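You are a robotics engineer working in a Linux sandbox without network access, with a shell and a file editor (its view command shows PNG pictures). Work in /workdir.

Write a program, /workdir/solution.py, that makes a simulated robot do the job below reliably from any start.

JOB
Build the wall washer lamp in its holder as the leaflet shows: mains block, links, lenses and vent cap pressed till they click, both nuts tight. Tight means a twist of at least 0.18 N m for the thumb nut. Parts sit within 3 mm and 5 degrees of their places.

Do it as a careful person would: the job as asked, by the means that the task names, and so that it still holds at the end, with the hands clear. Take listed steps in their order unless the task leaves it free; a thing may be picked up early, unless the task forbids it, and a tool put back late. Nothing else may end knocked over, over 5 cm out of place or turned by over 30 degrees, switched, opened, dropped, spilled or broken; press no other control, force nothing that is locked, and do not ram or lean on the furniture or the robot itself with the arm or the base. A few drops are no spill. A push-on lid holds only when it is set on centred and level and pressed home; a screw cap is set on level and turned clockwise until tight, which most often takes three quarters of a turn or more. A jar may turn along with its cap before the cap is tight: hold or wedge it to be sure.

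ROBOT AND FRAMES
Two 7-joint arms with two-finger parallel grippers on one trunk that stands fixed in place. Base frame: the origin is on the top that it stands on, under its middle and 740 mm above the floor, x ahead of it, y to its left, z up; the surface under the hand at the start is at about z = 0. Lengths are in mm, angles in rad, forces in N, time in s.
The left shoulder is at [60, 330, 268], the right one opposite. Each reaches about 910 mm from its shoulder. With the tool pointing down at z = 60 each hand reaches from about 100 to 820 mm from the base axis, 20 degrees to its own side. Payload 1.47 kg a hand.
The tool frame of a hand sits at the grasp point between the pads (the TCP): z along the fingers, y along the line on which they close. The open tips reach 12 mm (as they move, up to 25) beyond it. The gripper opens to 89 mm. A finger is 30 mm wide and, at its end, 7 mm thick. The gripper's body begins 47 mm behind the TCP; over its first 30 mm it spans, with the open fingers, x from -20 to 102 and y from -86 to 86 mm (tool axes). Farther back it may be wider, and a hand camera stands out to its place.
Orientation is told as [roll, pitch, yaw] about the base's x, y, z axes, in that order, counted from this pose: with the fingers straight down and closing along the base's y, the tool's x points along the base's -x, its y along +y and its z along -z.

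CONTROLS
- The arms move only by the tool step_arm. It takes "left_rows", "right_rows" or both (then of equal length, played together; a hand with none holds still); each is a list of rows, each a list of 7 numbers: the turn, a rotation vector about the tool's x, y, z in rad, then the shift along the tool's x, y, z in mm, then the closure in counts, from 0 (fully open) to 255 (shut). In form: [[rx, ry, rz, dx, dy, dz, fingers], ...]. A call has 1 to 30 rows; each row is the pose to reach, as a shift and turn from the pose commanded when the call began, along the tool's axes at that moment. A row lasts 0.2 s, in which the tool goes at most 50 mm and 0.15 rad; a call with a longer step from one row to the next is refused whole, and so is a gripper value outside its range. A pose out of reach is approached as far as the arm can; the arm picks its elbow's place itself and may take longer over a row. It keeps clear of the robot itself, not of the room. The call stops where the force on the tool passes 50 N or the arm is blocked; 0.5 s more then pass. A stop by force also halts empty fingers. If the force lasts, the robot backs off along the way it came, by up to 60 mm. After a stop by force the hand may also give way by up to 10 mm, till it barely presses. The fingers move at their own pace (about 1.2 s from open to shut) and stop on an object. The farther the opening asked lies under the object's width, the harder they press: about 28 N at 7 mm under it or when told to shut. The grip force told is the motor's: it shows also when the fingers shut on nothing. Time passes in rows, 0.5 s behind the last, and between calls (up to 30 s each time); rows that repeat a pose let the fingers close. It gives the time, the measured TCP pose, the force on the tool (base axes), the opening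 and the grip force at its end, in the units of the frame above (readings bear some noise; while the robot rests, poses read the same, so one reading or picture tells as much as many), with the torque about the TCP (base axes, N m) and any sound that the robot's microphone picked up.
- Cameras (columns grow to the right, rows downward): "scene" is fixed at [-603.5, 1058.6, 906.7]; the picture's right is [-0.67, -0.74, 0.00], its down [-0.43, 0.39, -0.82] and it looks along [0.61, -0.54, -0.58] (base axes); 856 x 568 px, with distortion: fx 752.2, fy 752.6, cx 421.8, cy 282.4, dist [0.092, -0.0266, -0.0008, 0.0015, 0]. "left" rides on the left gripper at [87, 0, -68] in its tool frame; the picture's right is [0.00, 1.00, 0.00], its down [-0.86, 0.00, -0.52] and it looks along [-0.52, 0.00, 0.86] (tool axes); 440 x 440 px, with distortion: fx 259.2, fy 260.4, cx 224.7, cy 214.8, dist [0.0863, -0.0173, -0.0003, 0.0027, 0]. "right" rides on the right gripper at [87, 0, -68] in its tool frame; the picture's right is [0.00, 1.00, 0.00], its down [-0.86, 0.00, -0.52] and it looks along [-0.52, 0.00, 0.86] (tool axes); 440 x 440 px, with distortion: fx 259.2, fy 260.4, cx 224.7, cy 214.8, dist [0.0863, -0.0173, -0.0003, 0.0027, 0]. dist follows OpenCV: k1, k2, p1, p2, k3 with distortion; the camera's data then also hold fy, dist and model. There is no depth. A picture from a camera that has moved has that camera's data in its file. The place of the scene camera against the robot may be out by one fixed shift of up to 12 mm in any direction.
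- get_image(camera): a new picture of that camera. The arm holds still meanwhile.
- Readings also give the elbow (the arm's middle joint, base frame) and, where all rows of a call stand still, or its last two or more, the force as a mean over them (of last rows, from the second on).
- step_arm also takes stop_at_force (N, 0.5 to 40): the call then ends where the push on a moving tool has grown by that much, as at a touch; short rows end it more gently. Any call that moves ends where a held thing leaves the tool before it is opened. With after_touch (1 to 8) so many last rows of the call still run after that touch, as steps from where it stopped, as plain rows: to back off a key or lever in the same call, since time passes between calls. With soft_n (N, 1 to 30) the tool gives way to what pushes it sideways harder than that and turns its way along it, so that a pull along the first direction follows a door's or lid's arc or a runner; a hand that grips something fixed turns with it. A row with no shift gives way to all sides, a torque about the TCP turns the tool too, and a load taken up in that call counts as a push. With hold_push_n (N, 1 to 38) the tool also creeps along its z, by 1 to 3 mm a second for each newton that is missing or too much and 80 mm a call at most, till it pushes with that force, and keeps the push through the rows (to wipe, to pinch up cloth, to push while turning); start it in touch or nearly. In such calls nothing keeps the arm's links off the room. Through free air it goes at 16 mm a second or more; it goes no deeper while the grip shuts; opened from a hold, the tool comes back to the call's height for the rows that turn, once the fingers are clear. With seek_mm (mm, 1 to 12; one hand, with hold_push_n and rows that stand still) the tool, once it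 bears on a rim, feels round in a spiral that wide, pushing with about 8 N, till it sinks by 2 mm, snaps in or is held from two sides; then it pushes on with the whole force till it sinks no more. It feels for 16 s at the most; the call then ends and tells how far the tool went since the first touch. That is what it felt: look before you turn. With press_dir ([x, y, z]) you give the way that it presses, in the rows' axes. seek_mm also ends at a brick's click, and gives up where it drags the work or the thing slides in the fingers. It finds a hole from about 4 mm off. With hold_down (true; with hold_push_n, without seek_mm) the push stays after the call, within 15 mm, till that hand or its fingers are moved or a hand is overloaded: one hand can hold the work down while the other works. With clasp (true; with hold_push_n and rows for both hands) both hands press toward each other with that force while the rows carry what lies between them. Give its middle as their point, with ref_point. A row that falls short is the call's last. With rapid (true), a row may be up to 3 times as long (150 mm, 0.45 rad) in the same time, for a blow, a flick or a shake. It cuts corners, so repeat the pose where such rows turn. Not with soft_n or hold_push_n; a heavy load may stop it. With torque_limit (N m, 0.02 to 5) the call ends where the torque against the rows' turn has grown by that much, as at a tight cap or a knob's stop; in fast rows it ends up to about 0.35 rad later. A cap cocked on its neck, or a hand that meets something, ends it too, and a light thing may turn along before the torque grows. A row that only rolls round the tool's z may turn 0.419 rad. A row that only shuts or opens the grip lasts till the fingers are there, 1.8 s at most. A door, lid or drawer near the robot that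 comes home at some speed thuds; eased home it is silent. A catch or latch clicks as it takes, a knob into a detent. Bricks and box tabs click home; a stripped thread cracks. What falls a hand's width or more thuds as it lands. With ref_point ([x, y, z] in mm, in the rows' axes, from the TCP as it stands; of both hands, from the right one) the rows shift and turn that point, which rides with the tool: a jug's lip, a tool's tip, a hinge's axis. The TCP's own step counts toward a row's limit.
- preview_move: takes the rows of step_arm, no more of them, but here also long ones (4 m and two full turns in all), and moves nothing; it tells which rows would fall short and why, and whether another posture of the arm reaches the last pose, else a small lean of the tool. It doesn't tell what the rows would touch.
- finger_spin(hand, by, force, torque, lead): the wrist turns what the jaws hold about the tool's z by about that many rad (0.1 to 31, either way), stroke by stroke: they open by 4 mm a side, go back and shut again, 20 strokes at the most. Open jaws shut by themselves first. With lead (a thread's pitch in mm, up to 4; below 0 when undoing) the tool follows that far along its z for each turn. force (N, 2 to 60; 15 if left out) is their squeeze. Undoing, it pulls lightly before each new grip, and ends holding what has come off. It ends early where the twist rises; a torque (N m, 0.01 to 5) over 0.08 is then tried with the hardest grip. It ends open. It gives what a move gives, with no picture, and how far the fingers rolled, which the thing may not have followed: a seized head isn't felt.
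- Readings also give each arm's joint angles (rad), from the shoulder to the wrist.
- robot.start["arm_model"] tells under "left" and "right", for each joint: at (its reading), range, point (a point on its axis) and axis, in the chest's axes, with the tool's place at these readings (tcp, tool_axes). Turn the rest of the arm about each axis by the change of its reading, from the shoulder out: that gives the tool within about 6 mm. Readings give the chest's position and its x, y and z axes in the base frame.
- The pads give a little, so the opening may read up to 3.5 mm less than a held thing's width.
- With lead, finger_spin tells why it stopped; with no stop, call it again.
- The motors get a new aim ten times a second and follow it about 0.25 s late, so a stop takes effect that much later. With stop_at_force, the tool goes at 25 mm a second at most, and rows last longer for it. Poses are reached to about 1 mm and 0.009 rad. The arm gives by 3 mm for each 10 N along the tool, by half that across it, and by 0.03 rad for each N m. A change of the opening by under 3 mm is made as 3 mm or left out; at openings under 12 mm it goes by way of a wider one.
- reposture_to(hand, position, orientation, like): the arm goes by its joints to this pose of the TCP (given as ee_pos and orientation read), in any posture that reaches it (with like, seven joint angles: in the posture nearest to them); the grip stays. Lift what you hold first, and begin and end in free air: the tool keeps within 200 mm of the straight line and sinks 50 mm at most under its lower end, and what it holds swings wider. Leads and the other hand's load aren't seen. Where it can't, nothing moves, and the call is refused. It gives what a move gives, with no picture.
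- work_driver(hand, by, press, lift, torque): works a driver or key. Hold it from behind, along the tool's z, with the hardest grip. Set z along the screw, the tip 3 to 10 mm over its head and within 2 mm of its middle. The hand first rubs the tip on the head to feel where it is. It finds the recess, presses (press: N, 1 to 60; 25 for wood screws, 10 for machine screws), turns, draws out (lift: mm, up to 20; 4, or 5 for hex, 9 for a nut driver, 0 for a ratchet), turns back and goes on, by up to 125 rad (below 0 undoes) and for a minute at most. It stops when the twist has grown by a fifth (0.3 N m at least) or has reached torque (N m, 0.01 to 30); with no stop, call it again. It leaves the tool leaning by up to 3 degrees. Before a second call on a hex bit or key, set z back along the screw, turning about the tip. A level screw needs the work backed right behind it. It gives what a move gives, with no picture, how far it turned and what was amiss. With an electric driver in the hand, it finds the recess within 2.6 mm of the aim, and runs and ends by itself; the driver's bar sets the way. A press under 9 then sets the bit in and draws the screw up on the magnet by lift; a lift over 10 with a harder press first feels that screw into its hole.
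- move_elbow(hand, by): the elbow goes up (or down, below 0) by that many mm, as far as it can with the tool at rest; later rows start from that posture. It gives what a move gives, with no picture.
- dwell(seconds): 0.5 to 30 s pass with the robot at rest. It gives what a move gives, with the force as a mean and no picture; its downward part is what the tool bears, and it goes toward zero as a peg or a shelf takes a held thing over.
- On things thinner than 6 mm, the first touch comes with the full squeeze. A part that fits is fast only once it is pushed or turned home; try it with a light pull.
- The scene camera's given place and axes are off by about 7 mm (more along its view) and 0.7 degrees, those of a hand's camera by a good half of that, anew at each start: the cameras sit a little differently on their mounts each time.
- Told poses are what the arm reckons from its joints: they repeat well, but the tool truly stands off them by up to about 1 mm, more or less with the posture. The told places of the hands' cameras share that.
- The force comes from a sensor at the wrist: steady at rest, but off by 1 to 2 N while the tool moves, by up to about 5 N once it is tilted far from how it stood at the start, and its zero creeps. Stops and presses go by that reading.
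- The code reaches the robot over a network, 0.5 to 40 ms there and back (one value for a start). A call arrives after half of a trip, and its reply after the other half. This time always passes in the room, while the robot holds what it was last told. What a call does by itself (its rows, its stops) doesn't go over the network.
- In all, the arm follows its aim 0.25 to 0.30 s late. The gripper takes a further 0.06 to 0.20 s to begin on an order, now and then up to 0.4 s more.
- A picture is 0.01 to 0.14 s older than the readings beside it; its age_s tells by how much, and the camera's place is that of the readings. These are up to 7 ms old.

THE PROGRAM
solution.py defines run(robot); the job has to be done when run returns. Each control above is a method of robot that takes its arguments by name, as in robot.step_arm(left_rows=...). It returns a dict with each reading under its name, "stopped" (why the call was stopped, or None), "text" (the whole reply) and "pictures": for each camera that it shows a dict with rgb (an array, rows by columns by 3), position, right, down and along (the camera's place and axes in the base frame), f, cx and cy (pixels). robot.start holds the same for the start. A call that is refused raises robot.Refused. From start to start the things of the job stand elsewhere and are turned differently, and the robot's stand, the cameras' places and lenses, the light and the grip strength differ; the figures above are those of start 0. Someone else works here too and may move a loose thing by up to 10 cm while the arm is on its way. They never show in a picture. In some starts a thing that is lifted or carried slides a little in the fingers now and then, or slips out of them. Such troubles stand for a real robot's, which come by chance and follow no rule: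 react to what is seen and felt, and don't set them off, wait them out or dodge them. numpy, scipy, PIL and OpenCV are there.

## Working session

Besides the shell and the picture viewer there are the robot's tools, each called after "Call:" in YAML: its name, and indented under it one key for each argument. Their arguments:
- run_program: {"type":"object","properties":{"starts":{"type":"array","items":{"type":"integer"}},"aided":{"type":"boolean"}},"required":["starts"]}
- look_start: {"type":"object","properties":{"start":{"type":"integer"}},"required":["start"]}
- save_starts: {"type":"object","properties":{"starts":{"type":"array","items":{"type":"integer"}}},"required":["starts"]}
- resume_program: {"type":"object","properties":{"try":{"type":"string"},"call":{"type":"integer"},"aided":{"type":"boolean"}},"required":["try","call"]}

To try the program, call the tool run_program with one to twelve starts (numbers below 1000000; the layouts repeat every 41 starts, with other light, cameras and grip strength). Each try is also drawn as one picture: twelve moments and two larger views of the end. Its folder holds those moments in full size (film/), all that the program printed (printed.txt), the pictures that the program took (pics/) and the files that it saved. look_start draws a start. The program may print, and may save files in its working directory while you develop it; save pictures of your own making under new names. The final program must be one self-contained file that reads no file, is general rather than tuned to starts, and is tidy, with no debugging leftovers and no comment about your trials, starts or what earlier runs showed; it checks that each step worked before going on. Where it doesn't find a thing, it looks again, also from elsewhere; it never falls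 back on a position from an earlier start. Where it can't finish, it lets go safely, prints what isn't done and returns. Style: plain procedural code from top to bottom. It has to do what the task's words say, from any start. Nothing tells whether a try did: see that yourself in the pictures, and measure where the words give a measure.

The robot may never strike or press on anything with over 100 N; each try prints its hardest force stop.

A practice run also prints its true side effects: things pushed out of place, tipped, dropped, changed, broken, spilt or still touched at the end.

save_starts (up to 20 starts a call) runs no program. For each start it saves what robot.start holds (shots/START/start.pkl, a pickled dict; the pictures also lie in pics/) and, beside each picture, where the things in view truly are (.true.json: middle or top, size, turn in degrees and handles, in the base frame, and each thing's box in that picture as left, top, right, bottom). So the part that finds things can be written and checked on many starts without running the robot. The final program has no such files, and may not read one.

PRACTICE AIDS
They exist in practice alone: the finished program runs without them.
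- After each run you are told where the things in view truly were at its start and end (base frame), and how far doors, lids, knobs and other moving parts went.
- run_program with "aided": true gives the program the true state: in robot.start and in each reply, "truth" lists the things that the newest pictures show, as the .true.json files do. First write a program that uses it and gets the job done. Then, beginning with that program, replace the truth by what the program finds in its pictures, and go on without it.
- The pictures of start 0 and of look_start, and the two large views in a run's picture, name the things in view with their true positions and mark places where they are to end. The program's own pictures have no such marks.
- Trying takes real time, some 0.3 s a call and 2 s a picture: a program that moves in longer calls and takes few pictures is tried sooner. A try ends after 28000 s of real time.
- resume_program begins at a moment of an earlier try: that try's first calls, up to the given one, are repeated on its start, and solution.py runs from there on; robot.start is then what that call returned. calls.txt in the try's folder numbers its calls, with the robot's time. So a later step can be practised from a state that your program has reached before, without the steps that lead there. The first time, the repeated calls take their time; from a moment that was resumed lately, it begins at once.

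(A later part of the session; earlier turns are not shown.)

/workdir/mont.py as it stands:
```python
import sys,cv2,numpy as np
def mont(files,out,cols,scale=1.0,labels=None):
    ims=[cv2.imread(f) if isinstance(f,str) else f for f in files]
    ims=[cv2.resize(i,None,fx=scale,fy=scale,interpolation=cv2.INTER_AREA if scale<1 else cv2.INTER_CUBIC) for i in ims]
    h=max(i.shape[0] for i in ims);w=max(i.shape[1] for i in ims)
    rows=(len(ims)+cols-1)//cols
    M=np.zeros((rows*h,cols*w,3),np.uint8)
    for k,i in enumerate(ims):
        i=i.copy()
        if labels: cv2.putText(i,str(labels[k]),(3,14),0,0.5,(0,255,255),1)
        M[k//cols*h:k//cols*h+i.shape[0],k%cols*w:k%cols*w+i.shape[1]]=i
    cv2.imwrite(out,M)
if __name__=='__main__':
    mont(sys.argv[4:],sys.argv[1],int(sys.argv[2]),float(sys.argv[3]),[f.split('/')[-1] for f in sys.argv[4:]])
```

```bash
cd /workdir && cat src/2_vision.py && cat xlib.py && cat vt.py && cat t1.py
```

```text
# ---------------------------------------------------------------- pictures

def make_view(picture, mount):
    """A picture with its camera, whose told place is corrected by the mount's shift and turn."""
    told = np.eye(4)
    told[:3] = np.column_stack([picture[key] for key in ("right", "down", "along", "position")])
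    view = Record(rgb=np.asarray(picture["rgb"], np.float32), told=told, colours=None,
                  focal=np.array([picture["f"], picture.get("fy", picture["f"])]),
                  centre=np.array([picture["cx"], picture["cy"]]),
                  dist=np.array(picture.get("dist", np.zeros(5)), float))
    view.pose = told @ frame(*mount)
    return view


def project(view, points):
    local = (np.asarray(points, float) - view.pose[:3, 3]) @ view.pose[:3, :3]
    depth = np.maximum(local[..., 2], 1e-3)
    x, y = np.clip(local[..., 0] / depth, -1.3, 1.3), np.clip(local[..., 1] / depth, -1.3, 1.3)
    k1, k2, p1, p2, k3 = view.dist
    r2 = x * x + y * y
    gain = 1 + r2 * (k1 + r2 * (k2 + r2 * k3))
    bent = np.stack([x * gain + 2 * p1 * x * y + p2 * (r2 + 2 * x * x),
                     y * gain + p1 * (r2 + 2 * y * y) + 2 * p2 * x * y], -1)
    return bent * view.focal + view.centre


def on_level(view, points, z):
    """Where the camera's lines of sight through the points meet the level z."""
    eye = view.pose[:3, 3]
    return eye + (points - eye) * ((z - eye[2]) / (points[..., 2] - eye[2]))[..., None]


def sample(image, pixels):
    pixels = np.asarray(pixels, np.float32)
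    grid = pixels if pixels.ndim == 3 else pixels[None]
    values = cv2.remap(image, grid[..., 0], grid[..., 1], cv2.INTER_LINEAR, borderMode=cv2.BORDER_REPLICATE)
    return values if pixels.ndim == 3 else values[0]


def in_picture(view, pixels, margin=2):
    return ((pixels >= margin) & (pixels <= np.array(view.rgb.shape[1::-1]) - 1 - margin)).all(-1)


def in_clear_sight(view, pixels):
    """In the picture and away from the corners that the open fingers take up."""
    offset = (pixels - view.centre) / view.focal
    return in_picture(view, pixels) & ~((offset[..., 1] > 0.12) & (abs(offset[..., 0]) > 0.22))


def ramp(value, low, high):
    return np.clip((value - low) / (high - low), 0, 1)


def colour_maps(view):
    """For each colour name, how much each pixel has that colour (0 to 1)."""
    if view.colours is None:
        hue, saturation, value = cv2.split(cv2.cvtColor(cv2.GaussianBlur(view.rgb, (0, 0), 0.7), cv2.COLOR_RGB2HSV))
        greenish = (abs(hue - 160) < 25) & (saturation > 0.3) & (value > 20)
        mat = [np.median(channel[greenish]) if greenish.mean() > 0.02 else usual
               for channel, usual in ((hue, 160), (saturation, 0.6), (value, 80))]

        def band(low, high):
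            off = abs((hue - (low + high) / 2 + 180) % 360 - 180) - (high - low) / 2
            return ramp(off, 3, -3) * ramp(saturation, 0.25, 0.4) * ramp(value, 12, 28)

        grey = ramp(saturation / mat[1], 0.62, 0.42)
        view.colours = {
            "red": band(-25, 10), "orange": band(11, 33), "yellow": band(34, 70), "blue": band(200, 245),
            "green": band(95, mat[0] - 15) * ramp(value / mat[2], 0.4, 0.7),
            "mat": ramp(abs(hue - mat[0]), 22, 14) * (1 - grey),
            "plain": grey, "pale": grey * ramp(value / mat[2], 0.55, 0.95), "value": value / mat[2]}
    return view.colours


def level_grid(centre, half, step, z):
    """Points of the level z around a centre; columns run along x, rows along y."""
    ticks = np.arange(-int(half / step), int(half / step) + 1) * step
    x, y = np.meshgrid(centre[0] + ticks, centre[1] + ticks)
    return np.dstack([x, y, np.full(x.shape, z)])


def fill_hull(image, points, value=1):
    hull = cv2.convexHull(np.round(np.asarray(points) * 16).astype(np.int32))
    cv2.fillConvexPoly(image, hull, value, shift=4)


# ---------------------------------------------------------------- fitting shapes to pictures

def along_outline(view, corners, spacing=1.5):
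    """Points along a closed outline, about a spacing apart in the picture, with their normals there."""
    pixels = project(view, corners)
    sides = np.roll(pixels, -1, 0) - pixels
    lengths = np.maximum(np.linalg.norm(sides, axis=1), 1e-6)
    ends = np.cumsum(lengths)
    count = int(np.clip(ends[-1] / spacing, 8, 260))
    at = (np.arange(count) + 0.5) * ends[-1] / count
    side = np.searchsorted(ends, at)
    part = 1 - (ends[side] - at) / lengths[side]
    points = corners[side] + (np.roll(corners, -1, 0) - corners)[side] * part[:, None]
    return points, sides[side][:, ::-1] * [1, -1] / lengths[side][:, None]


def model_edges(view, form, pose):
    """The edges that a shape shows in a view: points in its own frame, normals, and which are marks."""
    bodies = [place(pose, body) for body in form.bodies]
    pixels = [project(view, body).astype(np.float32) for body in bodies]
    edges = []
    for body, own in zip(bodies, pixels):
        points, normals = along_outline(view, body[cv2.convexHull(own, returnPoints=False)[:, 0]])
        free = np.ones(len(points), bool)
        for other in pixels:
            if other is not own:
                hull = cv2.convexHull(other)
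                free &= [cv2.pointPolygonTest(hull, tuple(pixel), True) < -0.2 for pixel in project(view, points)]
        edges.append((points[free], normals[free], np.zeros(free.sum(), bool)))
    sight = view.pose[:3, 3] - pose[:3, 3]
    if sight @ pose[:3, 2] > 0.3 * np.linalg.norm(sight):
        for mark in form.marks:
            points, normals = along_outline(view, place(pose, mark), 1.0)
            edges.append((points, normals, np.ones(len(points), bool)))
    points, normals, marks = (np.concatenate(column) for column in zip(*edges))
    seen = in_picture(view, project(view, points), 4)
    return place(inverse(pose), points[seen]), normals[seen], marks[seen]


def edge_offsets(view, pixels, normals, reach):
    """How far along each normal the nearest strong edge lies, and how distinct it is (0 to 1)."""
    steps = np.arange(-reach - 1, reach + 1.01, 0.5)
    line = pixels[:, None] + normals[:, None] * steps[:, None]
    side = (normals[:, ::-1] * [1, -1])[:, None]
    profile = sum(sample(view.rgb, line + side * k) for k in (-1, 0, 1)) / 3
    slope = np.linalg.norm(profile[:, 2:] - profile[:, :-2], axis=2)
    before, middle, after = slope[:, :-2], slope[:, 1:-1], slope[:, 2:]
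    peak = (middle >= before) & (middle > after)
    merit = peak * np.sqrt(middle) * np.exp(-0.6 * (steps[2:-2] / reach) ** 2)
    best = np.arange(len(pixels)), merit.argmax(1)
    bend = np.minimum(before[best] - 2 * middle[best] + after[best], -1e-3)
    offsets = steps[2:-2][best[1]] + np.clip(0.25 * (before[best] - after[best]) / bend, -0.5, 0.5)
    level = np.linalg.norm(profile[:, 2:-2][best], axis=1)
    return offsets, peak[best] * ramp(middle[best] / (level + 70), 0.025, 0.075)


def fit_edges(view, form, pose, free, reaches=(4, 3, 2, 1.5, 1.5), axes=None):
    """Moves a pose along the free ones of (x, y, z, heading, tilt, roll) till the shape's edges meet
    the picture's. Returns the pose and the shares of the outline and of the marks that are met."""
    axes = np.eye(4) if axes is None else axes
    units = np.diag([1, 1, 1, 0.02, 0.02, 0.02])[list(free)]
    outline = marks = 0.0
    for reach in reaches:
        points, normals, is_mark = model_edges(view, form, pose)
        if len(points) < 8:
            return pose, 0.0, 0.0
        pivot = axes.copy()
        pivot[:3, 3] = place(pose, [0, 0, form.height / 2])
        local = inverse(pivot) @ pose
        pixels = project(view, place(pose, points))
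        offsets, distinct = edge_offsets(view, pixels, normals, reach)
        slopes = np.column_stack([((project(view, place(pivot @ frame(*unit) @ local, points)) - pixels)
                                   * normals).sum(1) for unit in units])
        step = np.zeros(len(units))
        for width in (reach, reach / 2, reach / 3, reach / 3):
            weights = distinct / (1 + ((offsets - slopes @ step) / width) ** 2) ** 2
            step = np.linalg.solve(slopes.T * weights @ slopes + 0.2 * np.eye(len(units)), slopes.T * weights @ offsets)
        pose = pivot @ frame(*(step @ units)) @ local
        met = distinct * ramp(abs(offsets - slopes @ step), 1.4, 0.7)
        outline = met[~is_mark].mean() if (~is_mark).any() else met.mean()
        marks = met[is_mark].mean() if is_mark.any() else outline
    return pose, outline, marks


def pixel_size(view, point):
    return np.linalg.norm(point - view.pose[:3, 3]) / view.focal[0]


def colour_matches(view, form, guess, reach, headings):
    """For each heading, the pose near the guess at which the shape covers most of its colour and is
    rimmed by least of it: a list of (merit, pose)."""
    step = max(0.7, 0.8 * pixel_size(view, guess[:3, 3]), form.radius / 90)
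    middle = place(guess, [0, 0, form.height / 2])
    rim = int(round(max(4 / step, 3)))
    half = int((form.radius * 1.25 + form.height) / step) + rim
    grid = level_grid(middle, reach + half * step, step, middle[2])
    pixels = project(view, grid)
    colour = sample(colour_maps(view)[form.colour], pixels) * in_picture(view, pixels, 0)
    matches = []
    for heading in headings:
        pose = frame(*middle, heading) @ frame(*-middle) @ guess
        inside = np.zeros((2 * half + 1,) * 2, np.uint8)
        for body in form.bodies:
            fill_hull(inside, (on_level(view, place(pose, body), middle[2]) - middle)[:, :2] / step + half)
        around = cv2.dilate(inside, cv2.getStructuringElement(cv2.MORPH_ELLIPSE, (2 * rim + 1,) * 2)) - inside
        kernel = (inside / inside.sum() - 0.7 * around / max(around.sum(), 1)).astype(np.float32)
        response = cv2.matchTemplate(colour.astype(np.float32), kernel, cv2.TM_CCORR)
        _, merit, _, (column, row) = cv2.minMaxLoc(response)
        matches.append((merit, shifted(pose, *(grid[row + half, column + half] - middle))))
    return matches


def mean_at(view, name, pose, points):
    return float(sample(colour_maps(view)[name], project(view, place(pose, points))).mean())


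def likeness(view, kind, pose):
    """Whether the top shows what tells this kind, so turned, from things of its size and colour (0 to 1)."""
    def darker(inner, outer):
        return ramp(mean_at(view, "value", pose, inner) / mean_at(view, "value", pose, outer), 0.95, 0.7)

    if kind == "driver":
        pad = sample(view.rgb, project(view, place(pose, oblong(1, 5, 9, 22)))).mean(0)
        return ramp((pad[0] - pad[2]) / (pad.max() + 20), -0.05, 0.15)
    if kind == "link":
        return darker(oblong(0.5, 5, 14), oblong(12, 5, 14))
    if kind == "nut":
        return darker(disc(1.5, 18), disc(8, 18))
    if kind == "vent cap":
        return 1 - darker(disc(1.5, 16), disc(6, 16))
    if kind == "lens":
        return 1 - darker(disc(17, 12), disc(21.5, 12)) if mean_at(view, "mat", pose, disc(5, 14)) < 0.5 else 0.0
    if kind == "reflector":
        return ramp(mean_at(view, "value", pose, disc(17.8, 20)), 1.5, 1.1)
    if kind.endswith("module"):
        return ramp(mean_at(view, "plain", pose, disc(7.8, 14)), 0.05, 0.4)
    return 1.0


def locate(view, kind, guess, reach):
    """Looks for an upright part within reach of the guess. Returns (merit from 0 to 1, pose)."""
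    form = SHAPES[kind]
    step = min(PI / 18, 6 / form.radius)
    headings = np.arange(0, 2 * PI / form.turns - 1e-6, step) if form.turns else np.zeros(1)
    matches = colour_matches(view, form, guess, reach, headings)
    best, tried = (0.0, guess), []
    for index in np.argsort([-merit for merit, _ in matches]):
        cover, pose = matches[index]
        turn = headings[index] * form.turns
        if cover < 0.2 or any(abs(wrap(turn - other)) < 0.8 * form.turns for other in tried):
            continue
        tried.append(turn)
        pose, outline, marks = fit_edges(view, form, pose, (0, 1, 3) if form.turns else (0, 1))
        merit = ramp(cover, 0.1, 0.7) * (0.7 * outline + 0.3 * marks) * (0.5 + 0.5 * likeness(view, kind, pose))
        if merit > best[0]:
            best = merit, pose
    return best
import numpy as np, time
from scipy.spatial.transform import Rotation as Rot
R0=np.diag([-1.,1,-1])
def ori(r,p,y): return Rot.from_euler('xyz',[r,p,y]).as_matrix()@R0
class S: pass
def init(robot):
    S.robot=robot; S.last=robot.start; S.grip={'left':0,'right':0}
def pose(h):
    return np.array(S.last[h+'_ee_pos']),ori(*S.last[h+'_orientation'])
def move(h,p,R=None,grip=None,step=45,show=False,**kw):
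    while True:
        p0,Ra=pose(h)
        if R is None: R=Ra
        if grip is not None: S.grip[h]=grip
        rv=Rot.from_matrix(Ra.T@R).as_rotvec(); d=Ra.T@(np.array(p,float)-p0)
        n=int(max(1,np.ceil(np.linalg.norm(d)/step),np.ceil(np.linalg.norm(rv)/0.14)))
        rows=[list(map(float,np.r_[rv*k/n,d*k/n]))+[S.grip[h]] for k in range(1,min(n,30)+1)]
        S.last=S.robot.step_arm(**{h+'_rows':rows},**kw)
        if show: print(S.last['text'],list(S.last.get('pictures',{})))
        elif 0: print(h,'to',np.round(p,1),'at',S.last[h+'_ee_pos'],S.last[h+'_orientation'],S.last['stopped'])
        if n<=30 or S.last['stopped']: return S.last
def snap(h):
    r=S.robot.get_image(camera=h); return r['pictures'][h]
CAM=np.array([87,0,-68.]); AL=np.array([-0.5184,0,0.8551])
def view(h,target,dist,R):
    move(h,np.array(target)-R@(CAM+AL*dist),R); return snap(h)
SH={'left':np.array([60.,330]),'right':np.array([60.,-330])}
PT=np.array([[0,0,0],[0,0,0],[0,0,293],[52.5,0,293],[-25,0,635.5],[-25,0,635.5],[-101,0,732.5]])
def fk(h,q):
    s=-1 if h=='left' else 1
    R=np.eye(3);t=np.r_[SH[h],268.];P=[];A=[]
    for i in range(7):
        a=np.array([0,1.,0]) if i%2 else np.array([0,0,s*1.])
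        P.append(R@PT[i]+t);A.append(R@a)
        Q=Rot.from_rotvec(a*q[i]).as_matrix(); t=t+R@(PT[i]-Q@PT[i]);R=R@Q
    return np.array(P),np.array(A),R@[-101,0,882.3]+t,R@np.diag([-1.,-1,1])
def ik(h,p,R):
    s=-1 if h=='left' else 1
    w=np.array(p)-R[:,2]*247
    b=np.arctan2(w[1]-SH[h][1],w[0]-SH[h][0]); psi=np.arctan2(-R[1,0],-R[0,0])
    q=np.array([s*b,0,0,2.1,0,1.04,s*((b-psi+2*np.pi)%(2*np.pi)-np.pi)])
    for it in range(60):
        P,A,t,Q=fk(h,q)
        e=np.r_[(p-t)/300,Rot.from_matrix(R@Q.T).as_rotvec()]
        J=np.r_[np.cross(A,t-P).T/300,A.T]; J[:,2]=0
        dq=J.T@np.linalg.solve(J@J.T+1e-4*np.eye(6),e); q+=dq*min(1,0.3/max(abs(dq).max(),1e-9))
    return q,np.abs(e).max()
def goto(h,p,R):
    q,e=ik(h,np.array(p,float),R)
    o=Rot.from_matrix(R@R0.T).as_euler('xyz')
    try:
        S.last=S.robot.reposture_to(hand=h,position=list(map(float,p)),orientation=list(map(float,o)),like=list(map(float,q)))
    except S.robot.Refused as x:
        print('refused',np.round(p),q.round(2),x); return False
    if 0: print('goto',np.round(p,1),o.round(3),q.round(2),round(e,3),'->',S.last[h+'_ee_pos'],S.last[h+'_orientation'],S.last[h+'_joint angles'],S.last['stopped'],S.last['t'])
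    return True
def gview(h,target,dist,yaw,tilt=0):
    R=ori(0,tilt,yaw)
    if goto(h,np.array(target)-R@(CAM+AL*dist),R):
        S.last=S.robot.dwell(seconds=0.5)
        return snap(h)
def polar(h,b,r,z):
    b=np.radians(b)*(1 if h=='left' else -1)
    return np.r_[SH[h]+r*np.array([np.cos(b),np.sin(b)]),z],b
def park(h):
    p,b=polar(h,60,300,340); goto(h,p,ori(0,0,b+np.pi))
def tip(w): return np.interp(w,[0,19,33,44,54,68,88.8],[24.7,25.1,24.7,23.8,22.3,19.3,12.2])
def cnt(w): return int(np.clip(round(255*(1-w/88.8)),0,255))
def log(*a):
    with open('log.txt','a') as f: print(*a,file=f)
def brief(tag,h):
    r=S.last
    extra=[l for l in r['text'].split('\n') if not l.startswith(('t:','left','right','chest'))]
    log(tag,r['t'],r[h+'_ee_pos'],'F',r[h+'_ft_force'],'M',r[h+'_moment'],'w',r[h+'_grip_width'],r[h+'_finger_force'],extra)
def rows(h,dz,n=1,**kw):
    S.last=S.robot.step_arm(**{h+'_rows':[[0,0,0,0,0,float(dz*(k+1)/n),S.grip[h]] for k in range(n)]},**kw); return S.last
from sol import *
import sol,geo,glob,json,time
from mont import mont
np.set_printoptions(precision=2,suppress=True,linewidth=160)
def V(f,mount=np.zeros(6)): return make_view(geo.load(f),mount)
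def overlay(view,form,pose,size=300,text='',pad=1.5):
    pts,n,m=model_edges(view,form,pose); px=project(view,place(pose,pts))
    c=project(view,place(pose,[0,0,form.height/2])); r=max(np.abs(px-c).max()*pad,14) if len(px) else 40; k=size/(2*r)
    M=np.array([[k,0,size/2-k*c[0]],[0,k,size/2-k*c[1]]])
    im=cv2.warpAffine(view.rgb[:,:,::-1].clip(0,255).astype(np.uint8),M,(size,size),flags=cv2.INTER_CUBIC)
    for p in (px-c)*k+size/2: cv2.circle(im,(int(p[0]*16),int(p[1]*16)),12,(255,0,255),-1,cv2.LINE_AA,4)
    cv2.putText(im,text,(3,size-6),0,0.45,(255,255,0),1)
    return im
from vt import *
x=np.load('cal5.npy'); ml=np.r_[x[:3],x[5],x[4],x[3]]
P='runs/005_start0/pics/'; out=[]
for f,k,p in [('056_left','driver',(213,584)),('060_left','red module',(334,586)),('064_left','red module',(334,586)),('068_left','mains block',(421,647)),('071_left','mains block',(421,647)),('068_left','link',(463,722)),('075_left','link',(463,722)),('078_left','link',(463,722)),('085_right','nut',(280,-227)),('088_right','nut',(280,-227)),('092_right','lens',(364,-65)),('095_right','lens',(364,-65)),('099_right','reflector',(184,-90)),('099_right','vent cap',(102,-74)),('103_right','reflector',(184,-90)),('103_right','lens',(364,-65)),('103_right','vent cap',(102,-74)),('047_left','cover',(426,157))]:
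    v=V(P+f,ml if 'left' in f else np.zeros(6));t=time.time()
    m,pose=locate(v,k,frame(*p),20)
    print(f,k,round(m,2),pose[:3,3]-np.r_[p,0],round(np.degrees(heading_of(pose)),1),np.array(fit_edges(v,SHAPES[k],pose,(0,1),(1.5,))[1:]),round(likeness(v,k,pose),2),round(time.time()-t,2))
    out.append(overlay(v,SHAPES[k],pose,pad=1.2))
mont(out,'v/m.png',6)
```

```bash
cd /workdir && cat exp1.py && cat geo.py mont.py mos.py cal0.py && ls runs runs/008_start0/pics runs/010_start3/pics && cat shots/3/pics/*scene.true.json | head -50
```

```text
def wrap(a): return (a+np.pi)%(2*np.pi)-np.pi
def q7(h,p,yaw): return wrap(np.arctan2(p[1]-SH[h][1],p[0]-SH[h][0])-yaw+np.pi)
def truth(h,name,near):
    r=S.robot.get_image(camera=h)
    T=[t for t in r['truth'] if t['name']==name]
    return min(T,key=lambda t:np.hypot(t['centre'][0]-near[0],t['centre'][1]-near[1])) if T else None
def job(h,name,near,w,gz,u,seat,push,yoff=0,xoff=0,rnd=False,fix=False,top=10):
    p=np.r_[near,110.]
    yaw=np.arctan2(p[1]-SH[h][1],p[0]-SH[h][0])+np.pi
    goto(h,p+[0,0,40],ori(0,0,yaw)); t=truth(h,name,near)
    p=np.r_[t['centre'][:2],110.]
    py=np.pi/2 if h=='left' else -np.pi/2
    if not rnd:
        a=np.radians(t['yaw'])
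        yaw=a+np.pi if fix else min([a,a+np.pi],key=lambda y:abs(q7(h,p,y)))
    R=ori(0,0,yaw); goto(h,p,R); move(h,p,R,grip=cnt(w+14)); t=truth(h,name,p)
    p=np.r_[t['centre'][:2],tip(w)+gz]+R[:,0]*xoff
    move(h,p+[0,0,30],R);move(h,p,R);move(h,p,R)
    S.grip[h]=cnt(w-9);rows(h,0,2);brief('== '+name+' grip',h); snap(h); z0=S.last[h+'_ee_pos'][2]
    move(h,p+[0,0,110],R)
    R=ori(0,0,py); q=np.array([285,BY-43-u,z0+seat])+R[:,0]*xoff
    goto(h,np.r_[q[:2],max(140,q[2]+40)],R); move(h,q+[0,0,top+4],R);move(h,q+[0,0,top+4],R);log('aim',q.round(1));brief('hover',h);snap(h)
    rows(h,top+8,top+8,stop_at_force=4);brief('touch',h)
    if push: rows(h,0,3,hold_push_n=push,seek_mm=3);brief('seek',h)
    log(truth(h,name,q))
    if 'nut' in name:
        for k in range(3):
            S.last=S.robot.finger_spin(hand=h,by=31,force=25,torque=0.3,lead=1.25);brief('spin',h)
            if 'twist' in S.last['text']: break
    S.grip[h]=cnt(w+8);rows(h,0,2);brief('open',h)
    move(h,q+[0,0,60],R); log(truth(h,name,q)); move(h,np.r_[q[:2],170],R)
BY=0
import json,pickle,numpy as np,cv2
def load(f):
    f=f[:-4] if f.endswith('.png') else f
    c=json.load(open(f+'.json'))
    for k in('position','right','down','along','dist'): c[k]=np.array(c[k],float)
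    c['rgb']=cv2.imread(f+'.png')[:,:,::-1].copy()
    return c
def K(c): return np.array([[c['f'],0,c['cx']],[0,c['fy'],c['cy']],[0,0,1]])
def Rc(c): return np.array([c['right'],c['down'],c['along']])
def ray(c,uv):
    p=cv2.undistortPoints(np.array(uv,float).reshape(-1,1,2),K(c),c['dist']).reshape(-1,2)
    d=np.c_[p,np.ones(len(p))]@Rc(c)
    return d/np.linalg.norm(d,axis=1)[:,None]
def onz(c,uv,z=0):
    d=ray(c,uv); return c['position']+d*((z-c['position'][2])/d[:,2])[:,None]
def proj(c,P):
    P=np.array(P,float); sh=P.shape[:-1]
    q=(P.reshape(-1,3)-c['position'])@Rc(c).T
    x,y=q[:,0]/q[:,2],q[:,1]/q[:,2]; r=x*x+y*y; k1,k2,p1,p2,k3=c['dist']
    s=1+k1*r+k2*r*r+k3*r**3
    u=x*s+2*p1*x*y+p2*(r+2*x*x); v=y*s+p1*(r+2*y*y)+2*p2*x*y
    return np.stack([u*c['f']+c['cx'],v*c['fy']+c['cy']],-1).reshape(sh+(2,))
def tri(obs):
    A=np.zeros((3,3));b=np.zeros(3)
    for c,uv in obs:
        d=ray(c,[uv])[0];M=np.eye(3)-np.outer(d,d);A+=M;b+=M@c['position']
    return np.linalg.solve(A,b)
import sys,cv2,numpy as np
def mont(files,out,cols,scale=1.0,labels=None):
    ims=[cv2.imread(f) if isinstance(f,str) else f for f in files]
    ims=[cv2.resize(i,None,fx=scale,fy=scale,interpolation=cv2.INTER_AREA if scale<1 else cv2.INTER_CUBIC) for i in ims]
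    h=max(i.shape[0] for i in ims);w=max(i.shape[1] for i in ims)
    rows=(len(ims)+cols-1)//cols
    M=np.zeros((rows*h,cols*w,3),np.uint8)
    for k,i in enumerate(ims):
        i=i.copy()
        if labels: cv2.putText(i,str(labels[k]),(3,14),0,0.5,(0,255,255),1)
        M[k//cols*h:k//cols*h+i.shape[0],k%cols*w:k%cols*w+i.shape[1]]=i
    cv2.imwrite(out,M)
if __name__=='__main__':
    mont(sys.argv[4:],sys.argv[1],int(sys.argv[2]),float(sys.argv[3]),[f.split('/')[-1] for f in sys.argv[4:]])
from geo import *
import glob,sys
from mont import mont
def mosaic(C,res=2.0,z=0):
    X,Y=np.meshgrid(np.arange(850,-100,-res),np.arange(950,-850,-res),indexing='ij')
    P=np.dstack([X,Y,np.full(X.shape,z)]); best=np.full(X.shape,1e9); out=np.zeros(X.shape+(3,),np.uint8)
    for c in C:
        uv=proj(c,P).astype(np.float32); d=np.hypot(X-c['position'][0],Y-c['position'][1])
        ok=(uv.min(2)>1)&(uv.max(2)<438)&~((uv[...,1]>270)&(abs(uv[...,0]-225)>70))&(d<best)&(d<600)
        out[ok]=cv2.remap(c['rgb'],uv[...,0],uv[...,1],cv2.INTER_LINEAR)[ok]; best[ok]=d[ok]
    return out[:,:,::-1].copy()
if __name__=='__main__':
    ims=[]
    for d in sys.argv[1:]:
        f=sorted(glob.glob(d+'/pics/*.png'))[3:]
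        ims.append(mosaic([load(x) for x in f[:8]]))
    ims.append(cv2.imread(sorted(glob.glob(sys.argv[1]+'/pics/*.png'))[-1]))
    mont(ims,'v/m.png',2)
from geo import *
import glob
from scipy.optimize import least_squares
from scipy.spatial.transform import Rotation as Rot
np.set_printoptions(precision=2,suppress=True,linewidth=150)
def ortho(c,ctr,z,half,res,ang=0):
    n=int(half[0]/res);m=int(half[1]/res)
    a,b=np.meshgrid(np.arange(-n,n+1)*res,np.arange(-m,m+1)*res)
    u=np.array([np.cos(ang),np.sin(ang)]);v=np.array([-u[1],u[0]])
    P=np.dstack([ctr[0]+a*u[0]-b*v[0],ctr[1]+a*u[1]-b*v[1],np.full(a.shape,z)])
    uv=proj(c,P).astype(np.float32)
    return cv2.remap(c['rgb'],uv[...,0],uv[...,1],cv2.INTER_CUBIC),P,uv
def dot(c,p):
    im,P,uv=ortho(c,p,p[2],(26,26),0.25)
    im=im.astype(float); sat=im.max(2)-im.min(2)
    m=sat>0.5*np.percentile(sat,97)
    n,l=cv2.connectedComponents(m.astype(np.uint8)); k=1+np.argmax(np.bincount(l.ravel(),minlength=2)[1:])
    if k==0: return None
    m=l==k; a=m.sum()/16
    if not 160<a<260 or uv[m].min()<2 or uv[m].max()>437: return None
    return proj(c,P[m].mean(0)),np.sqrt(a/np.pi)
def fix(c,x):
    c=dict(c);R=Rc(c); c['position']=c['position']+R.T@x[:3]
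    c['right'],c['down'],c['along']=(R.T@Rot.from_rotvec(x[3:6]).as_matrix()).T
    return c
if __name__=='__main__':
    C=[load(f) for f in sorted(glob.glob('runs/005_start0/pics/*_left.png'))[:12]]
    D=np.array([onz(C[3],[(221,v)],22)[0] for v in(271,173,72)]);print(D)
    obs=[]
    for i,c in enumerate(C):
        for k in range(3):
            r=dot(c,D[k])
            if r and r[0][1]<(290 if abs(r[0][0]-225)>50 else 440): obs.append((i,k,r[0],r[1]))
    def res(x): return np.concatenate([proj(fix(C[i],x),x[6+3*k:9+3*k])-uv for i,k,uv,_ in obs])
    s=least_squares(res,np.r_[np.zeros(6),D.ravel()]);x=s.x
    print(x[:3],np.degrees(x[3:6]));D=x[6:].reshape(3,3);print(D,np.linalg.norm(np.diff(D,axis=0),axis=1))
    for o,r in zip(obs,s.fun.reshape(-1,2)): print(o[0],o[1],round(o[3],2),r,end='; ')
    np.save('cal5.npy',x)
    ang=np.arctan2(*(D[2]-D[0])[1::-1]);print(np.degrees(ang))
    out=[]
    for i in(1,3,5):
        out.append(ortho(fix(C[i],x),D[0],D[:,2].mean(),(195,50),0.2,ang)[0][50:-50,:,::-1])
    im=np.vstack(out)
    for u in range(-190,200,10):
        cv2.line(im,(975+u*5,0),(975+u*5,8),(0,255,255));cv2.putText(im,str(u),(965+u*5,20),0,0.35,(0,255,255))
    cv2.imwrite('v/m.png',im)
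runs:
002_start1
004_start0
005_start0
006_start0
007_start0
008_start0
008_start25
008_start37
009_start3
010_start3
011_start3

runs/008_start0/pics:
000_left.json
000_left.png
000_right.json
000_right.png
000_scene.json
000_scene.png
005_left.json
005_left.png
008_left.json
008_left.png
012_left.json
012_left.png
015_left.json
015_left.png
020_right.json
020_right.png
024_right.json
024_right.png
027_right.json
027_right.png
031_right.json
031_right.png
036_right.json
036_right.png

runs/010_start3/pics:
000_left.json
000_left.png
000_right.json
000_right.png
000_scene.json
000_scene.png
004_left.json
004_left.png
007_left.json
007_left.png
013_left.json
013_left.png
019_left.json
019_left.png
023_left.json
023_left.png
026_left.json
026_left.png
030_left.json
030_left.png
033_left.json
033_left.png
039_left.json
039_left.png
045_left.json
045_left.png
050_left.json
050_left.png
053_left.json
053_left.png
057_left.json
057_left.png
060_left.json
060_left.png
066_left.json
066_left.png
072_left.json
072_left.png
077_left.json
077_left.png
080_left.json
080_left.png
084_left.json
084_left.png
087_left.json
087_left.png
093_left.json
093_left.png
099_left.json
099_left.png
103_left.json
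103_left.png
106_left.json
106_left.png
109_left.json
109_left.png
113_left.json
113_left.png
118_left.json
118_left.png
124_left.json
124_left.png
128_left.json
128_left.png
131_left.json
131_left.png
134_left.json
134_left.png
138_left.json
138_left.png
143_left.json
143_left.png
148_left.json
148_left.png
152_left.json
152_left.png
156_left.json
156_left.png
160_right.json
160_right.png
163_right.json
163_right.png
169_right.json
169_right.png
174_right.json
174_right.png
178_right.json
178_right.png
181_right.json
181_right.png
184_right.json
184_right.png
187_right.json
187_right.png
192_right.json
192_right.png
198_right.json
198_right.png
202_right.json
202_right.png
205_right.json
205_right.png
208_right.json
208_right.png
211_right.json
211_right.png
216_right.json
216_right.png
222_right.json
222_right.png
226_right.json
226_right.png
229_right.json
229_right.png
232_right.json
232_right.png
235_right.json
235_right.png
240_right.json
240_right.png
246_right.json
246_right.png
249_right.json
249_right.png
252_right.json
252_right.png
{"time_s": 0.0, "things": [{"name": "led driver", "centre": [407.0, 311.0, 11.0], "size": [49.0, 40.0, 22.0], "yaw": -146.0, "tilt": 0, "foot_top_z": [0.0, 22.0], "box": [240, 146, 274, 185]}, {"name": "led module", "centre": [348.0, 237.0, 7.0], "size": [50.0, 42.0, 14.0], "yaw": -173.0, "tilt": 0, "foot_top_z": [0.0, 14.0], "box": [273, 193, 306, 227]}, {"name": "reflector", "centre": [357.0, -439.0, 10.0], "size": [38.0, 38.0, 20.0], "yaw": -105.0, "tilt": 0, "foot_top_z": [0.0, 20.0], "box": [698, 293, 729, 320]}, {"name": "led module", "centre": [417.0, 535.0, 7.0], "size": [50.0, 42.0, 14.0], "yaw": -40.0, "tilt": 0, "foot_top_z": [0.0, 14.0], "box": [108, 110, 149, 148]}, {"name": "reflector", "centre": [261.0, -241.0, 10.0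], "size": [38.0, 38.0, 20.0], "yaw": -129.0, "tilt": 0, "foot_top_z": [0.0, 20.0], "box": [559, 320, 587, 348]}, {"name": "led module", "centre": [205.0, 341.0, 7.0], "size": [50.0, 42.0, 14.0], "yaw": -128.0, "tilt": 0, "foot_top_z": [0.0, 14.0], "box": [177, 256, 219, 297]}, {"name": "reflector", "centre": [115.0, -102.0, 10.0], "size": [38.0, 38.0, 20.0], "yaw": 149.0, "tilt": 0, "foot_top_z": [0.0, 20.0], "box": [447, 390, 474, 417]}, {"name": "lamp cover", "centre": [427.0, -19.0, 26.0], "size": [328.0, 58.0, 51.0], "yaw": -89.0, "tilt": 0, "foot_top_z": [0.0, 51.0], "box": [356, 156, 564, 243]}, {"name": "mains block", "centre": [162.0, 167.0, 9.0], "size": [16.0, 36.0, 18.0], "yaw": -76.0, "tilt": 0, "foot_top_z": [0.0, 18.0], "box": [290, 317, 303, 343]}, {"name": "collimator lens", "centre": [485.0, -317.0, 8.0], "size": [38.0, 38.0, 16.0], "yaw": -3.0, "tilt": 0, "foot_top_z": [0.0, 16.0], "box": [634, 201, 660, 225]}, {"name": "bridge link", "centre": [294.0, 394.0, 7.0], "size": [20.0, 16.0, 14.0], "yaw": -170.0, "tilt": 0, "foot_top_z": [0.0, 14.0], "box": [177, 209, 192, 224]}, {"name": "collimator lens", "centre": [404.0, -338.0, 8.0], "size": [38.0, 38.0, 16.0], "yaw": 129.0, "tilt": 0, "foot_top_z": [0.0, 16.0], "box": [639, 251, 665, 275]}, {"name": "bridge link", "centre": [494.0, 323.0, 7.0], "size": [20.0, 16.0, 14.0], "yaw": -144.0, "tilt": 0, "foot_top_z": [0.0, 14.0], "box": [259, 110, 274, 127]}, {"name": "collimator lens", "centre": [195.0, -251.0, 8.0], "size": [38.0, 38.0, 16.0], "yaw": 83.0, "tilt": 0, "foot_top_z": [0.0, 16.0], "box": [557, 364, 584, 390]}, {"name": "thumb nut", "centre": [396.0, -234.0, 9.0], "size": [26.0, 26.0, 18.0], "yaw": 6.0, "tilt": 0, "foot_top_z": [0.0, 18.0], "box": [576, 242, 594, 260]}, {"name": "vent cap", "centre":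 [433.0, -417.0, 8.0], "size": [22.0, 22.0, 16.0], "yaw": -172.0, "tilt": 0, "foot_top_z": [0.0, 16.0], "box": [697, 250, 715, 266]}]}
```

View /workdir/start0/pics/000_scene.png

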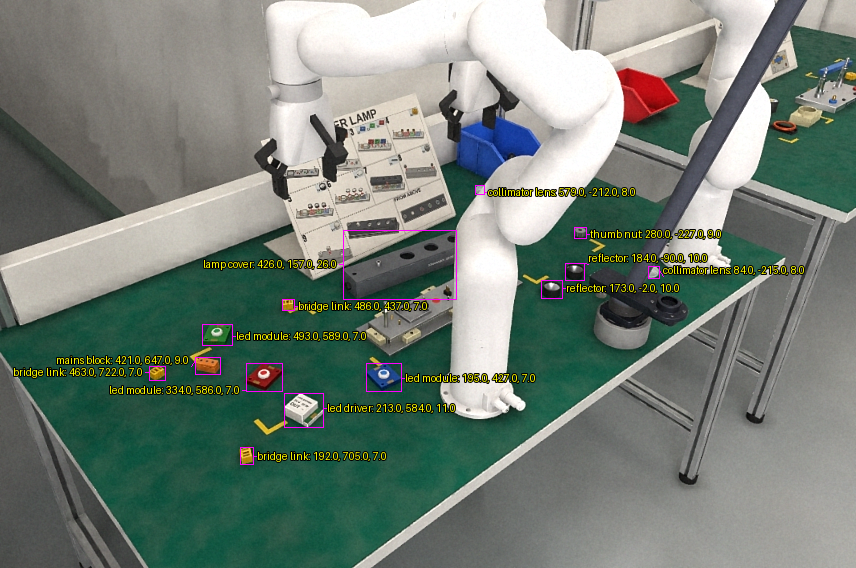

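```bash
cd /workdir && python3 mos.py runs/008_start0 runs/008_start25 runs/008_start37 && cp v/m.png v/m1.png && python3 mont.py v/m2.png 4 1 $(ls runs/008_start37/pics/*.png | tail -n +4 | head -8); cat runs/010_start3/log.txt | cut -c1-220 | head -80
```

```text
== led driver grip 16.1 [410.9, 313.6, 31.2] F [-0.2, 0.7, 0.1] M [-0.06, 0.01, 0.0] w 40.2 23.4 []
aim [285.   84.   55.2]
hover 21.8 [285.2, 83.5, 67.4] F [-0.4, 0.4, -0.8] M [-0.06, -0.06, -0.01] w 40.2 23.2 []
touch 24.3 [285.2, 83.9, 59.8] F [-0.4, 0.8, 0.0] M [-0.02, -0.02, -0.01] w 40.2 23.8 ["stopped in row 10 (left hand): the force on the tool changed by as much as was asked; the commanded pose now lies on the row's line,
seek 41.6 [285.5, 83.5, 55.3] F [1.4, 7.4, 7.6] M [-0.04, -0.05, 0.6] w 40.2 23.3 ['the left tool went since the first touch: [0.4, -0.4, 0.2]']
{'name': 'led driver', 'centre': [285.0, 80.0, 35.0], 'size': [49.0, 40.0, 22.0], 'yaw': -92.0, 'tilt': 0, 'foot_top_z': [24.0, 46.0]}
open 43.3 [285.5, 83.6, 55.2] F [-0.3, 0.0, 0.0] M [0.0, -0.04, -0.01] w 48.4 0.1 []
{'name': 'led driver', 'centre': [285.0, 80.0, 35.0], 'size': [49.0, 40.0, 22.0], 'yaw': -92.0, 'tilt': 0, 'foot_top_z': [24.0, 46.0]}
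== mains block grip 54.3 [162.8, 166.5, 30.4] F [-0.2, 0.5, 0.0] M [-0.08, -0.03, -0.01] w 35.9 22.8 []
aim [285.  124.   54.4]
hover 59.3 [286.4, 123.8, 68.3] F [-0.6, 0.3, 0.0] M [-0.05, -0.09, -0.01] w 35.9 23.3 []
touch 62.9 [285.9, 123.2, 55.8] F [-0.1, 0.0, 0.4] M [-0.04, -0.05, 0.0] w 35.9 23.5 ["stopped in row 15 (left hand): the force on the tool changed by as much as was asked; the commanded pose now lies on the row's line, 
seek 70.1 [284.0, 121.8, 56.0] F [-0.1, 0.7, 1.5] M [-0.01, -0.03, 0.0] w 35.9 22.6 ['the left tool went since the first touch: [-2.3, -0.8, 0.2]', 'stopped in row 3 (left hand): it sank and bears again, or is held from 
{'name': 'mains block', 'centre': [284.0, 123.0, 34.0], 'size': [16.0, 36.0, 18.0], 'yaw': -90.0, 'tilt': 1, 'foot_top_z': [25.0, 44.0]}
open 71.5 [284.0, 121.8, 55.9] F [-0.1, 0.2, 0.0] M [-0.03, -0.02, 0.0] w 43.7 0.0 []
{'name': 'mains block', 'centre': [284.0, 123.0, 34.0], 'size': [16.0, 36.0, 18.0], 'yaw': -90.0, 'tilt': 0, 'foot_top_z': [25.0, 43.0]}
== led module grip 82.4 [348.0, 236.9, 26.0] F [0.1, 0.4, -0.1] M [-0.06, 0.02, 0.0] w 42.1 27.3 []
aim [285.  19.  50.]
hover 87.4 [284.7, 18.6, 66.1] F [-0.3, 0.4, -0.7] M [-0.05, -0.06, -0.01] w 42.1 27.5 []
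touch 91.7 [284.6, 19.0, 50.2] F [-0.1, 0.5, 0.1] M [-0.07, -0.02, -0.01] w 42.1 27.6 ["stopped in row 19 (left hand): the force on the tool changed by as much as was asked; the commanded pose now lies on the row's line,
seek 108.8 [286.5, 19.5, 49.9] F [-2.3, -0.3, 6.7] M [0.08, 0.05, 0.03] w 42.1 27.2 ['the left tool went since the first touch: [1.6, 1.1, -0.3]']
{'name': 'led module', 'centre': [286.0, 19.0, 31.0], 'size': [50.0, 42.0, 14.0], 'yaw': 91.0, 'tilt': 0, 'foot_top_z': [24.0, 38.0]}
open 110.7 [286.3, 19.7, 49.8] F [0.1, 0.2, -0.2] M [-0.03, 0.01, -0.01] w 49.9 0.0 []
{'name': 'led module', 'centre': [286.0, 20.0, 31.0], 'size': [50.0, 42.0, 14.0], 'yaw': 91.0, 'tilt': 0, 'foot_top_z': [24.0, 38.0]}
== led module grip 124.1 [417.8, 534.2, 25.6] F [-0.4, 0.2, 0.4] M [-0.05, -0.1, -0.01] w 42.1 22.3 []
aim [285.  -43.   49.6]
hover 129.7 [284.9, -42.1, 66.3] F [-0.2, 0.2, -0.8] M [-0.03, -0.04, -0.01] w 42.1 22.1 []
touch 131.7 [284.7, -42.2, 60.5] F [-0.2, 0.6, 0.5] M [-0.11, -0.04, 0.0] w 42.1 22.3 ["stopped in row 7 (left hand): the force on the tool changed by as much as was asked; the commanded pose now lies on the row's line, 
seek 140.0 [283.9, -43.5, 49.1] F [0.9, -0.3, 0.7] M [0.03, 0.04, -0.05] w 42.1 23.2 ['the left tool went since the first touch: [-1.3, -0.1, -0.1]', 'stopped in row 3 (left hand): it sank and bears again, or is held fro
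{'name': 'led module', 'centre': [284.0, -42.0, 31.0], 'size': [50.0, 42.0, 14.0], 'yaw': -89.0, 'tilt': 0, 'foot_top_z': [24.0, 38.0]}
open 141.6 [283.9, -43.5, 49.1] F [0.0, 0.0, -0.5] M [0.01, 0.0, 0.0] w 49.9 0.0 []
{'name': 'led module', 'centre': [284.0, -42.0, 31.0], 'size': [50.0, 42.0, 14.0], 'yaw': -89.0, 'tilt': 0, 'foot_top_z': [24.0, 38.0]}
== bridge link grip 153.2 [290.3, 392.5, 28.5] F [-0.5, 0.0, -0.6] M [0.01, -0.06, 0.0] w 16.0 25.3 []
aim [285.   54.   60.5]
hover 158.3 [284.8, 53.9, 75.7] F [-0.1, 0.6, -0.2] M [-0.09, -0.02, 0.0] w 16.0 25.3 []
touch 160.6 [285.2, 53.5, 71.6] F [-0.5, 0.4, 0.5] M [0.01, -0.04, 0.0] w 16.0 25.6 ["stopped in row 9 (left hand): the force on the tool changed by as much as was asked; the commanded pose now lies on the row's line, as
seek 169.8 [283.3, 44.7, 71.3] F [2.3, 0.8, 6.1] M [0.01, -0.08, -0.01] w 16.0 25.7 ['the left tool went since the first touch: [-2.1, -8.7, -0.1]']
{'name': 'bridge link', 'centre': [283.0, 41.0, 50.0], 'size': [20.0, 16.0, 14.0], 'yaw': 92.0, 'tilt': 1, 'foot_top_z': [43.0, 57.0]}
open 171.8 [283.1, 44.8, 71.2] F [-0.3, 0.0, -0.4] M [0.0, -0.04, 0.0] w 24.6 0.1 []
{'name': 'bridge link', 'centre': [283.0, 40.0, 44.0], 'size': [20.0, 16.0, 14.0], 'yaw': 90.0, 'tilt': 33, 'foot_top_z': [33.0, 56.0]}
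== bridge link grip 184.1 [494.4, 322.7, 28.7] F [-0.4, 0.1, -0.2] M [-0.02, -0.07, 0.0] w 16.0 23.7 []
aim [285.  -12.   60.7]
hover 189.1 [284.8, -12.2, 77.0] F [-0.4, 0.6, -0.2] M [-0.09, -0.06, 0.0] w 16.0 23.9 []
touch 191.5 [285.1, -12.0, 69.5] F [0.0, 0.6, -0.3] M [-0.01, -0.01, 0.0] w 16.0 23.4 ["stopped in row 9 (left hand): the force on the tool changed by as much as was asked; the commanded pose now lies on the row's line, 
seek 201.4 [284.0, -10.3, 62.0] F [-0.1, 0.9, 0.2] M [-0.03, -0.08, -0.05] w 16.0 23.4 ['the left tool went since the first touch: [-0.9, 1.9, -1.1]', 'heard: snap', 'stopped in row 3 (left hand): it sank and bears again
{'name': 'bridge link', 'centre': [284.0, -11.0, 40.0], 'size': [20.0, 16.0, 14.0], 'yaw': 90.0, 'tilt': 1, 'foot_top_z': [33.0, 48.0]}
open 202.6 [284.0, -10.3, 61.9] F [-0.2, 0.7, -0.1] M [-0.11, -0.03, 0.0] w 24.6 0.1 []
{'name': 'bridge link', 'centre': [284.0, -11.0, 40.0], 'size': [20.0, 16.0, 14.0], 'yaw': 90.0, 'tilt': 0, 'foot_top_z': [33.0, 47.0]}
== reflector grip 215.3 [357.5, -439.3, 30.6] F [0.0, -0.2, 0.0] M [0.01, 0.0, -0.01] w 37.4 22.7 []
aim [285.  -43.   62.6]
hover 220.6 [285.6, -42.5, 76.6] F [0.2, -0.1, 0.0] M [0.01, 0.04, -0.01] w 37.4 23.0 []
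touch 223.6 [285.6, -42.2, 67.0] F [0.1, -0.1, -0.1] M [0.01, 0.02, 0.0] w 37.4 22.5 ["stopped in row 13 (right hand): the force on the tool changed by as much as was asked; the commanded pose now lies on the row's line,
seek 231.0 [283.4, -40.0, 63.0] F [0.5, -0.4, 0.1] M [0.02, -0.01, -0.01] w 37.4 22.7 ['the right tool went since the first touch: [-1.4, 2.0, -0.4]', 'stopped in row 3 (right hand): it sank and bears again, or is held f
{'name': 'reflector', 'centre': [284.0, -41.0, 43.0], 'size': [38.0, 38.0, 20.0], 'yaw': 6.0, 'tilt': 0, 'foot_top_z': [33.0, 53.0]}
open 232.4 [283.4, -40.0, 63.0] F [0.0, -0.2, 0.2] M [0.02, 0.01, -0.01] w 46.0 0.0 []
{'name': 'reflector', 'centre': [284.0, -41.0, 43.0], 'size': [38.0, 38.0, 20.0], 'yaw': 6.0, 'tilt': 0, 'foot_top_z': [33.0, 53.0]}
== collimator lens grip 242.5 [404.1, -338.5, 36.8] F [1.0, -0.1, 2.4] M [0.02, 0.01, -0.01] w 28.9 0.2 []
aim [285.  -43.   76.8]
hover 247.5 [284.4, -42.7, 94.1] F [0.0, -0.1, -0.2] M [0.01, -0.01, -0.01] w 28.9 0.1 []
touch 251.9 [285.5, -42.8, 78.0] F [0.0, -0.1, 0.3] M [0.02, 0.01, 0.0] w 29.2 0.4 ["stopped in row 19 (right hand): the force on the tool changed by as much as was asked; the commanded pose now lies on the row's line, a
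seek 269.1 [286.4, -40.9, 77.8] F [-2.9, 1.2, 8.1] M [-0.06, 0.18, -0.01] w 28.9 1.2 ['the right tool went since the first touch: [1.2, 1.5, -0.1]']
{'name': 'collimator lens', 'centre': [195.0, -251.0, 8.0], 'size': [38.0, 38.0, 16.0], 'yaw': 83.0, 'tilt': 0, 'foot_top_z': [0.0, 16.0]}
open 271.3 [286.2, -41.1, 77.9] F [0.1, 0.0, 0.1] M [-0.01, 0.02, -0.01] w 45.6 0.2 []
{'name': 'collimator lens', 'centre': [195.0, -251.0, 8.0], 'size': [38.0, 38.0, 16.0], 'yaw': 83.0, 'tilt': 0, 'foot_top_z': [0.0, 16.0]}
== reflector grip 280.8 [261.0, -241.2, 30.1] F [0.1, -0.1, 0.0] M [0.0, 0.03, -0.02] w 37.8 23.8 []
aim [285.   19.   62.1]
hover 286.2 [285.4, 17.5, 75.9] F [-1.2, -7.1, 6.9] M [0.0, 0.04, 0.02] w 37.8 24.0 []
touch 288.0 [284.5, 18.0, 71.7] F [0.3, -0.7, 0.3] M [-0.01, 0.05, -0.02] w 37.4 23.6 ["stopped in row 6 (right hand): the force on the tool changed by as much as was asked; the commanded pose now lies on the row's line,
seek 305.2 [283.3, 18.0, 70.0] F [3.4, -3.4, 7.7] M [-0.12, -0.06, 0.02] w 37.4 23.4 ['the right tool went since the first touch: [-1.2, 0.1, -0.9]']
{'name': 'reflector', 'centre': [284.0, 18.0, 51.0], 'size': [38.0, 38.0, 20.0], 'yaw': -63.0, 'tilt': 26, 'foot_top_z': [31.0, 72.0]}
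open 307.8 [283.2, 19.1, 70.4] F [0.2, 0.0, -0.1] M [0.0, 0.04, -0.01] w 46.0 0.0 []
{'name': 'reflector', 'centre': [284.0, 18.0, 52.0], 'size': [38.0, 38.0, 20.0], 'yaw': -63.0, 'tilt': 26, 'foot_top_z': [31.0, 72.0]}
== collimator lens grip 319.0 [485.2, -316.2, 36.9] F [0.4, 0.1, 0.8] M [0.0, 0.04, -0.01] w 28.9 0.1 []
aim [285.   19.   76.9]
hover 325.1 [284.6, 18.6, 93.9] F [0.3, 0.1, 0.0] M [-0.01, 0.05, -0.01] w 28.9 0.2 []
touch 327.4 [285.0, 18.8, 89.5] F [-0.2, -0.4, 1.1] M [-0.01, 0.03, 0.0] w 29.2 0.8 ["stopped in row 9 (right hand): the force on the tool changed by as much as was asked; the commanded pose now lies on the row's line, a
seek 330.9 [284.8, 18.5, 85.4] F [0.7, -2.6, 5.2] M [-0.07, 0.08, 0.02] w 26.5 5.2 ['the right tool went since the first touch: [-0.1, -0.4, -3.2]', 'stopped in row 3 (right hand): it sank and bears again, or is held fro
{'name': 'collimator lens', 'centre': [195.0, -251.0, 8.0], 'size': [38.0, 38.0, 16.0], 'yaw': 83.0, 'tilt': 0, 'foot_top_z': [0.0, 16.0]}
open 332.8 [284.7, 18.3, 85.1] F [0.2, 0.0, 0.0] M [0.0, 0.04, -0.01] w 46.4 0.0 []
{'name': 'collimator lens', 'centre': [195.0, -251.0, 8.0], 'size': [38.0, 38.0, 16.0], 'yaw': 83.0, 'tilt': 0, 'foot_top_z': [0.0, 16.0]}
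```

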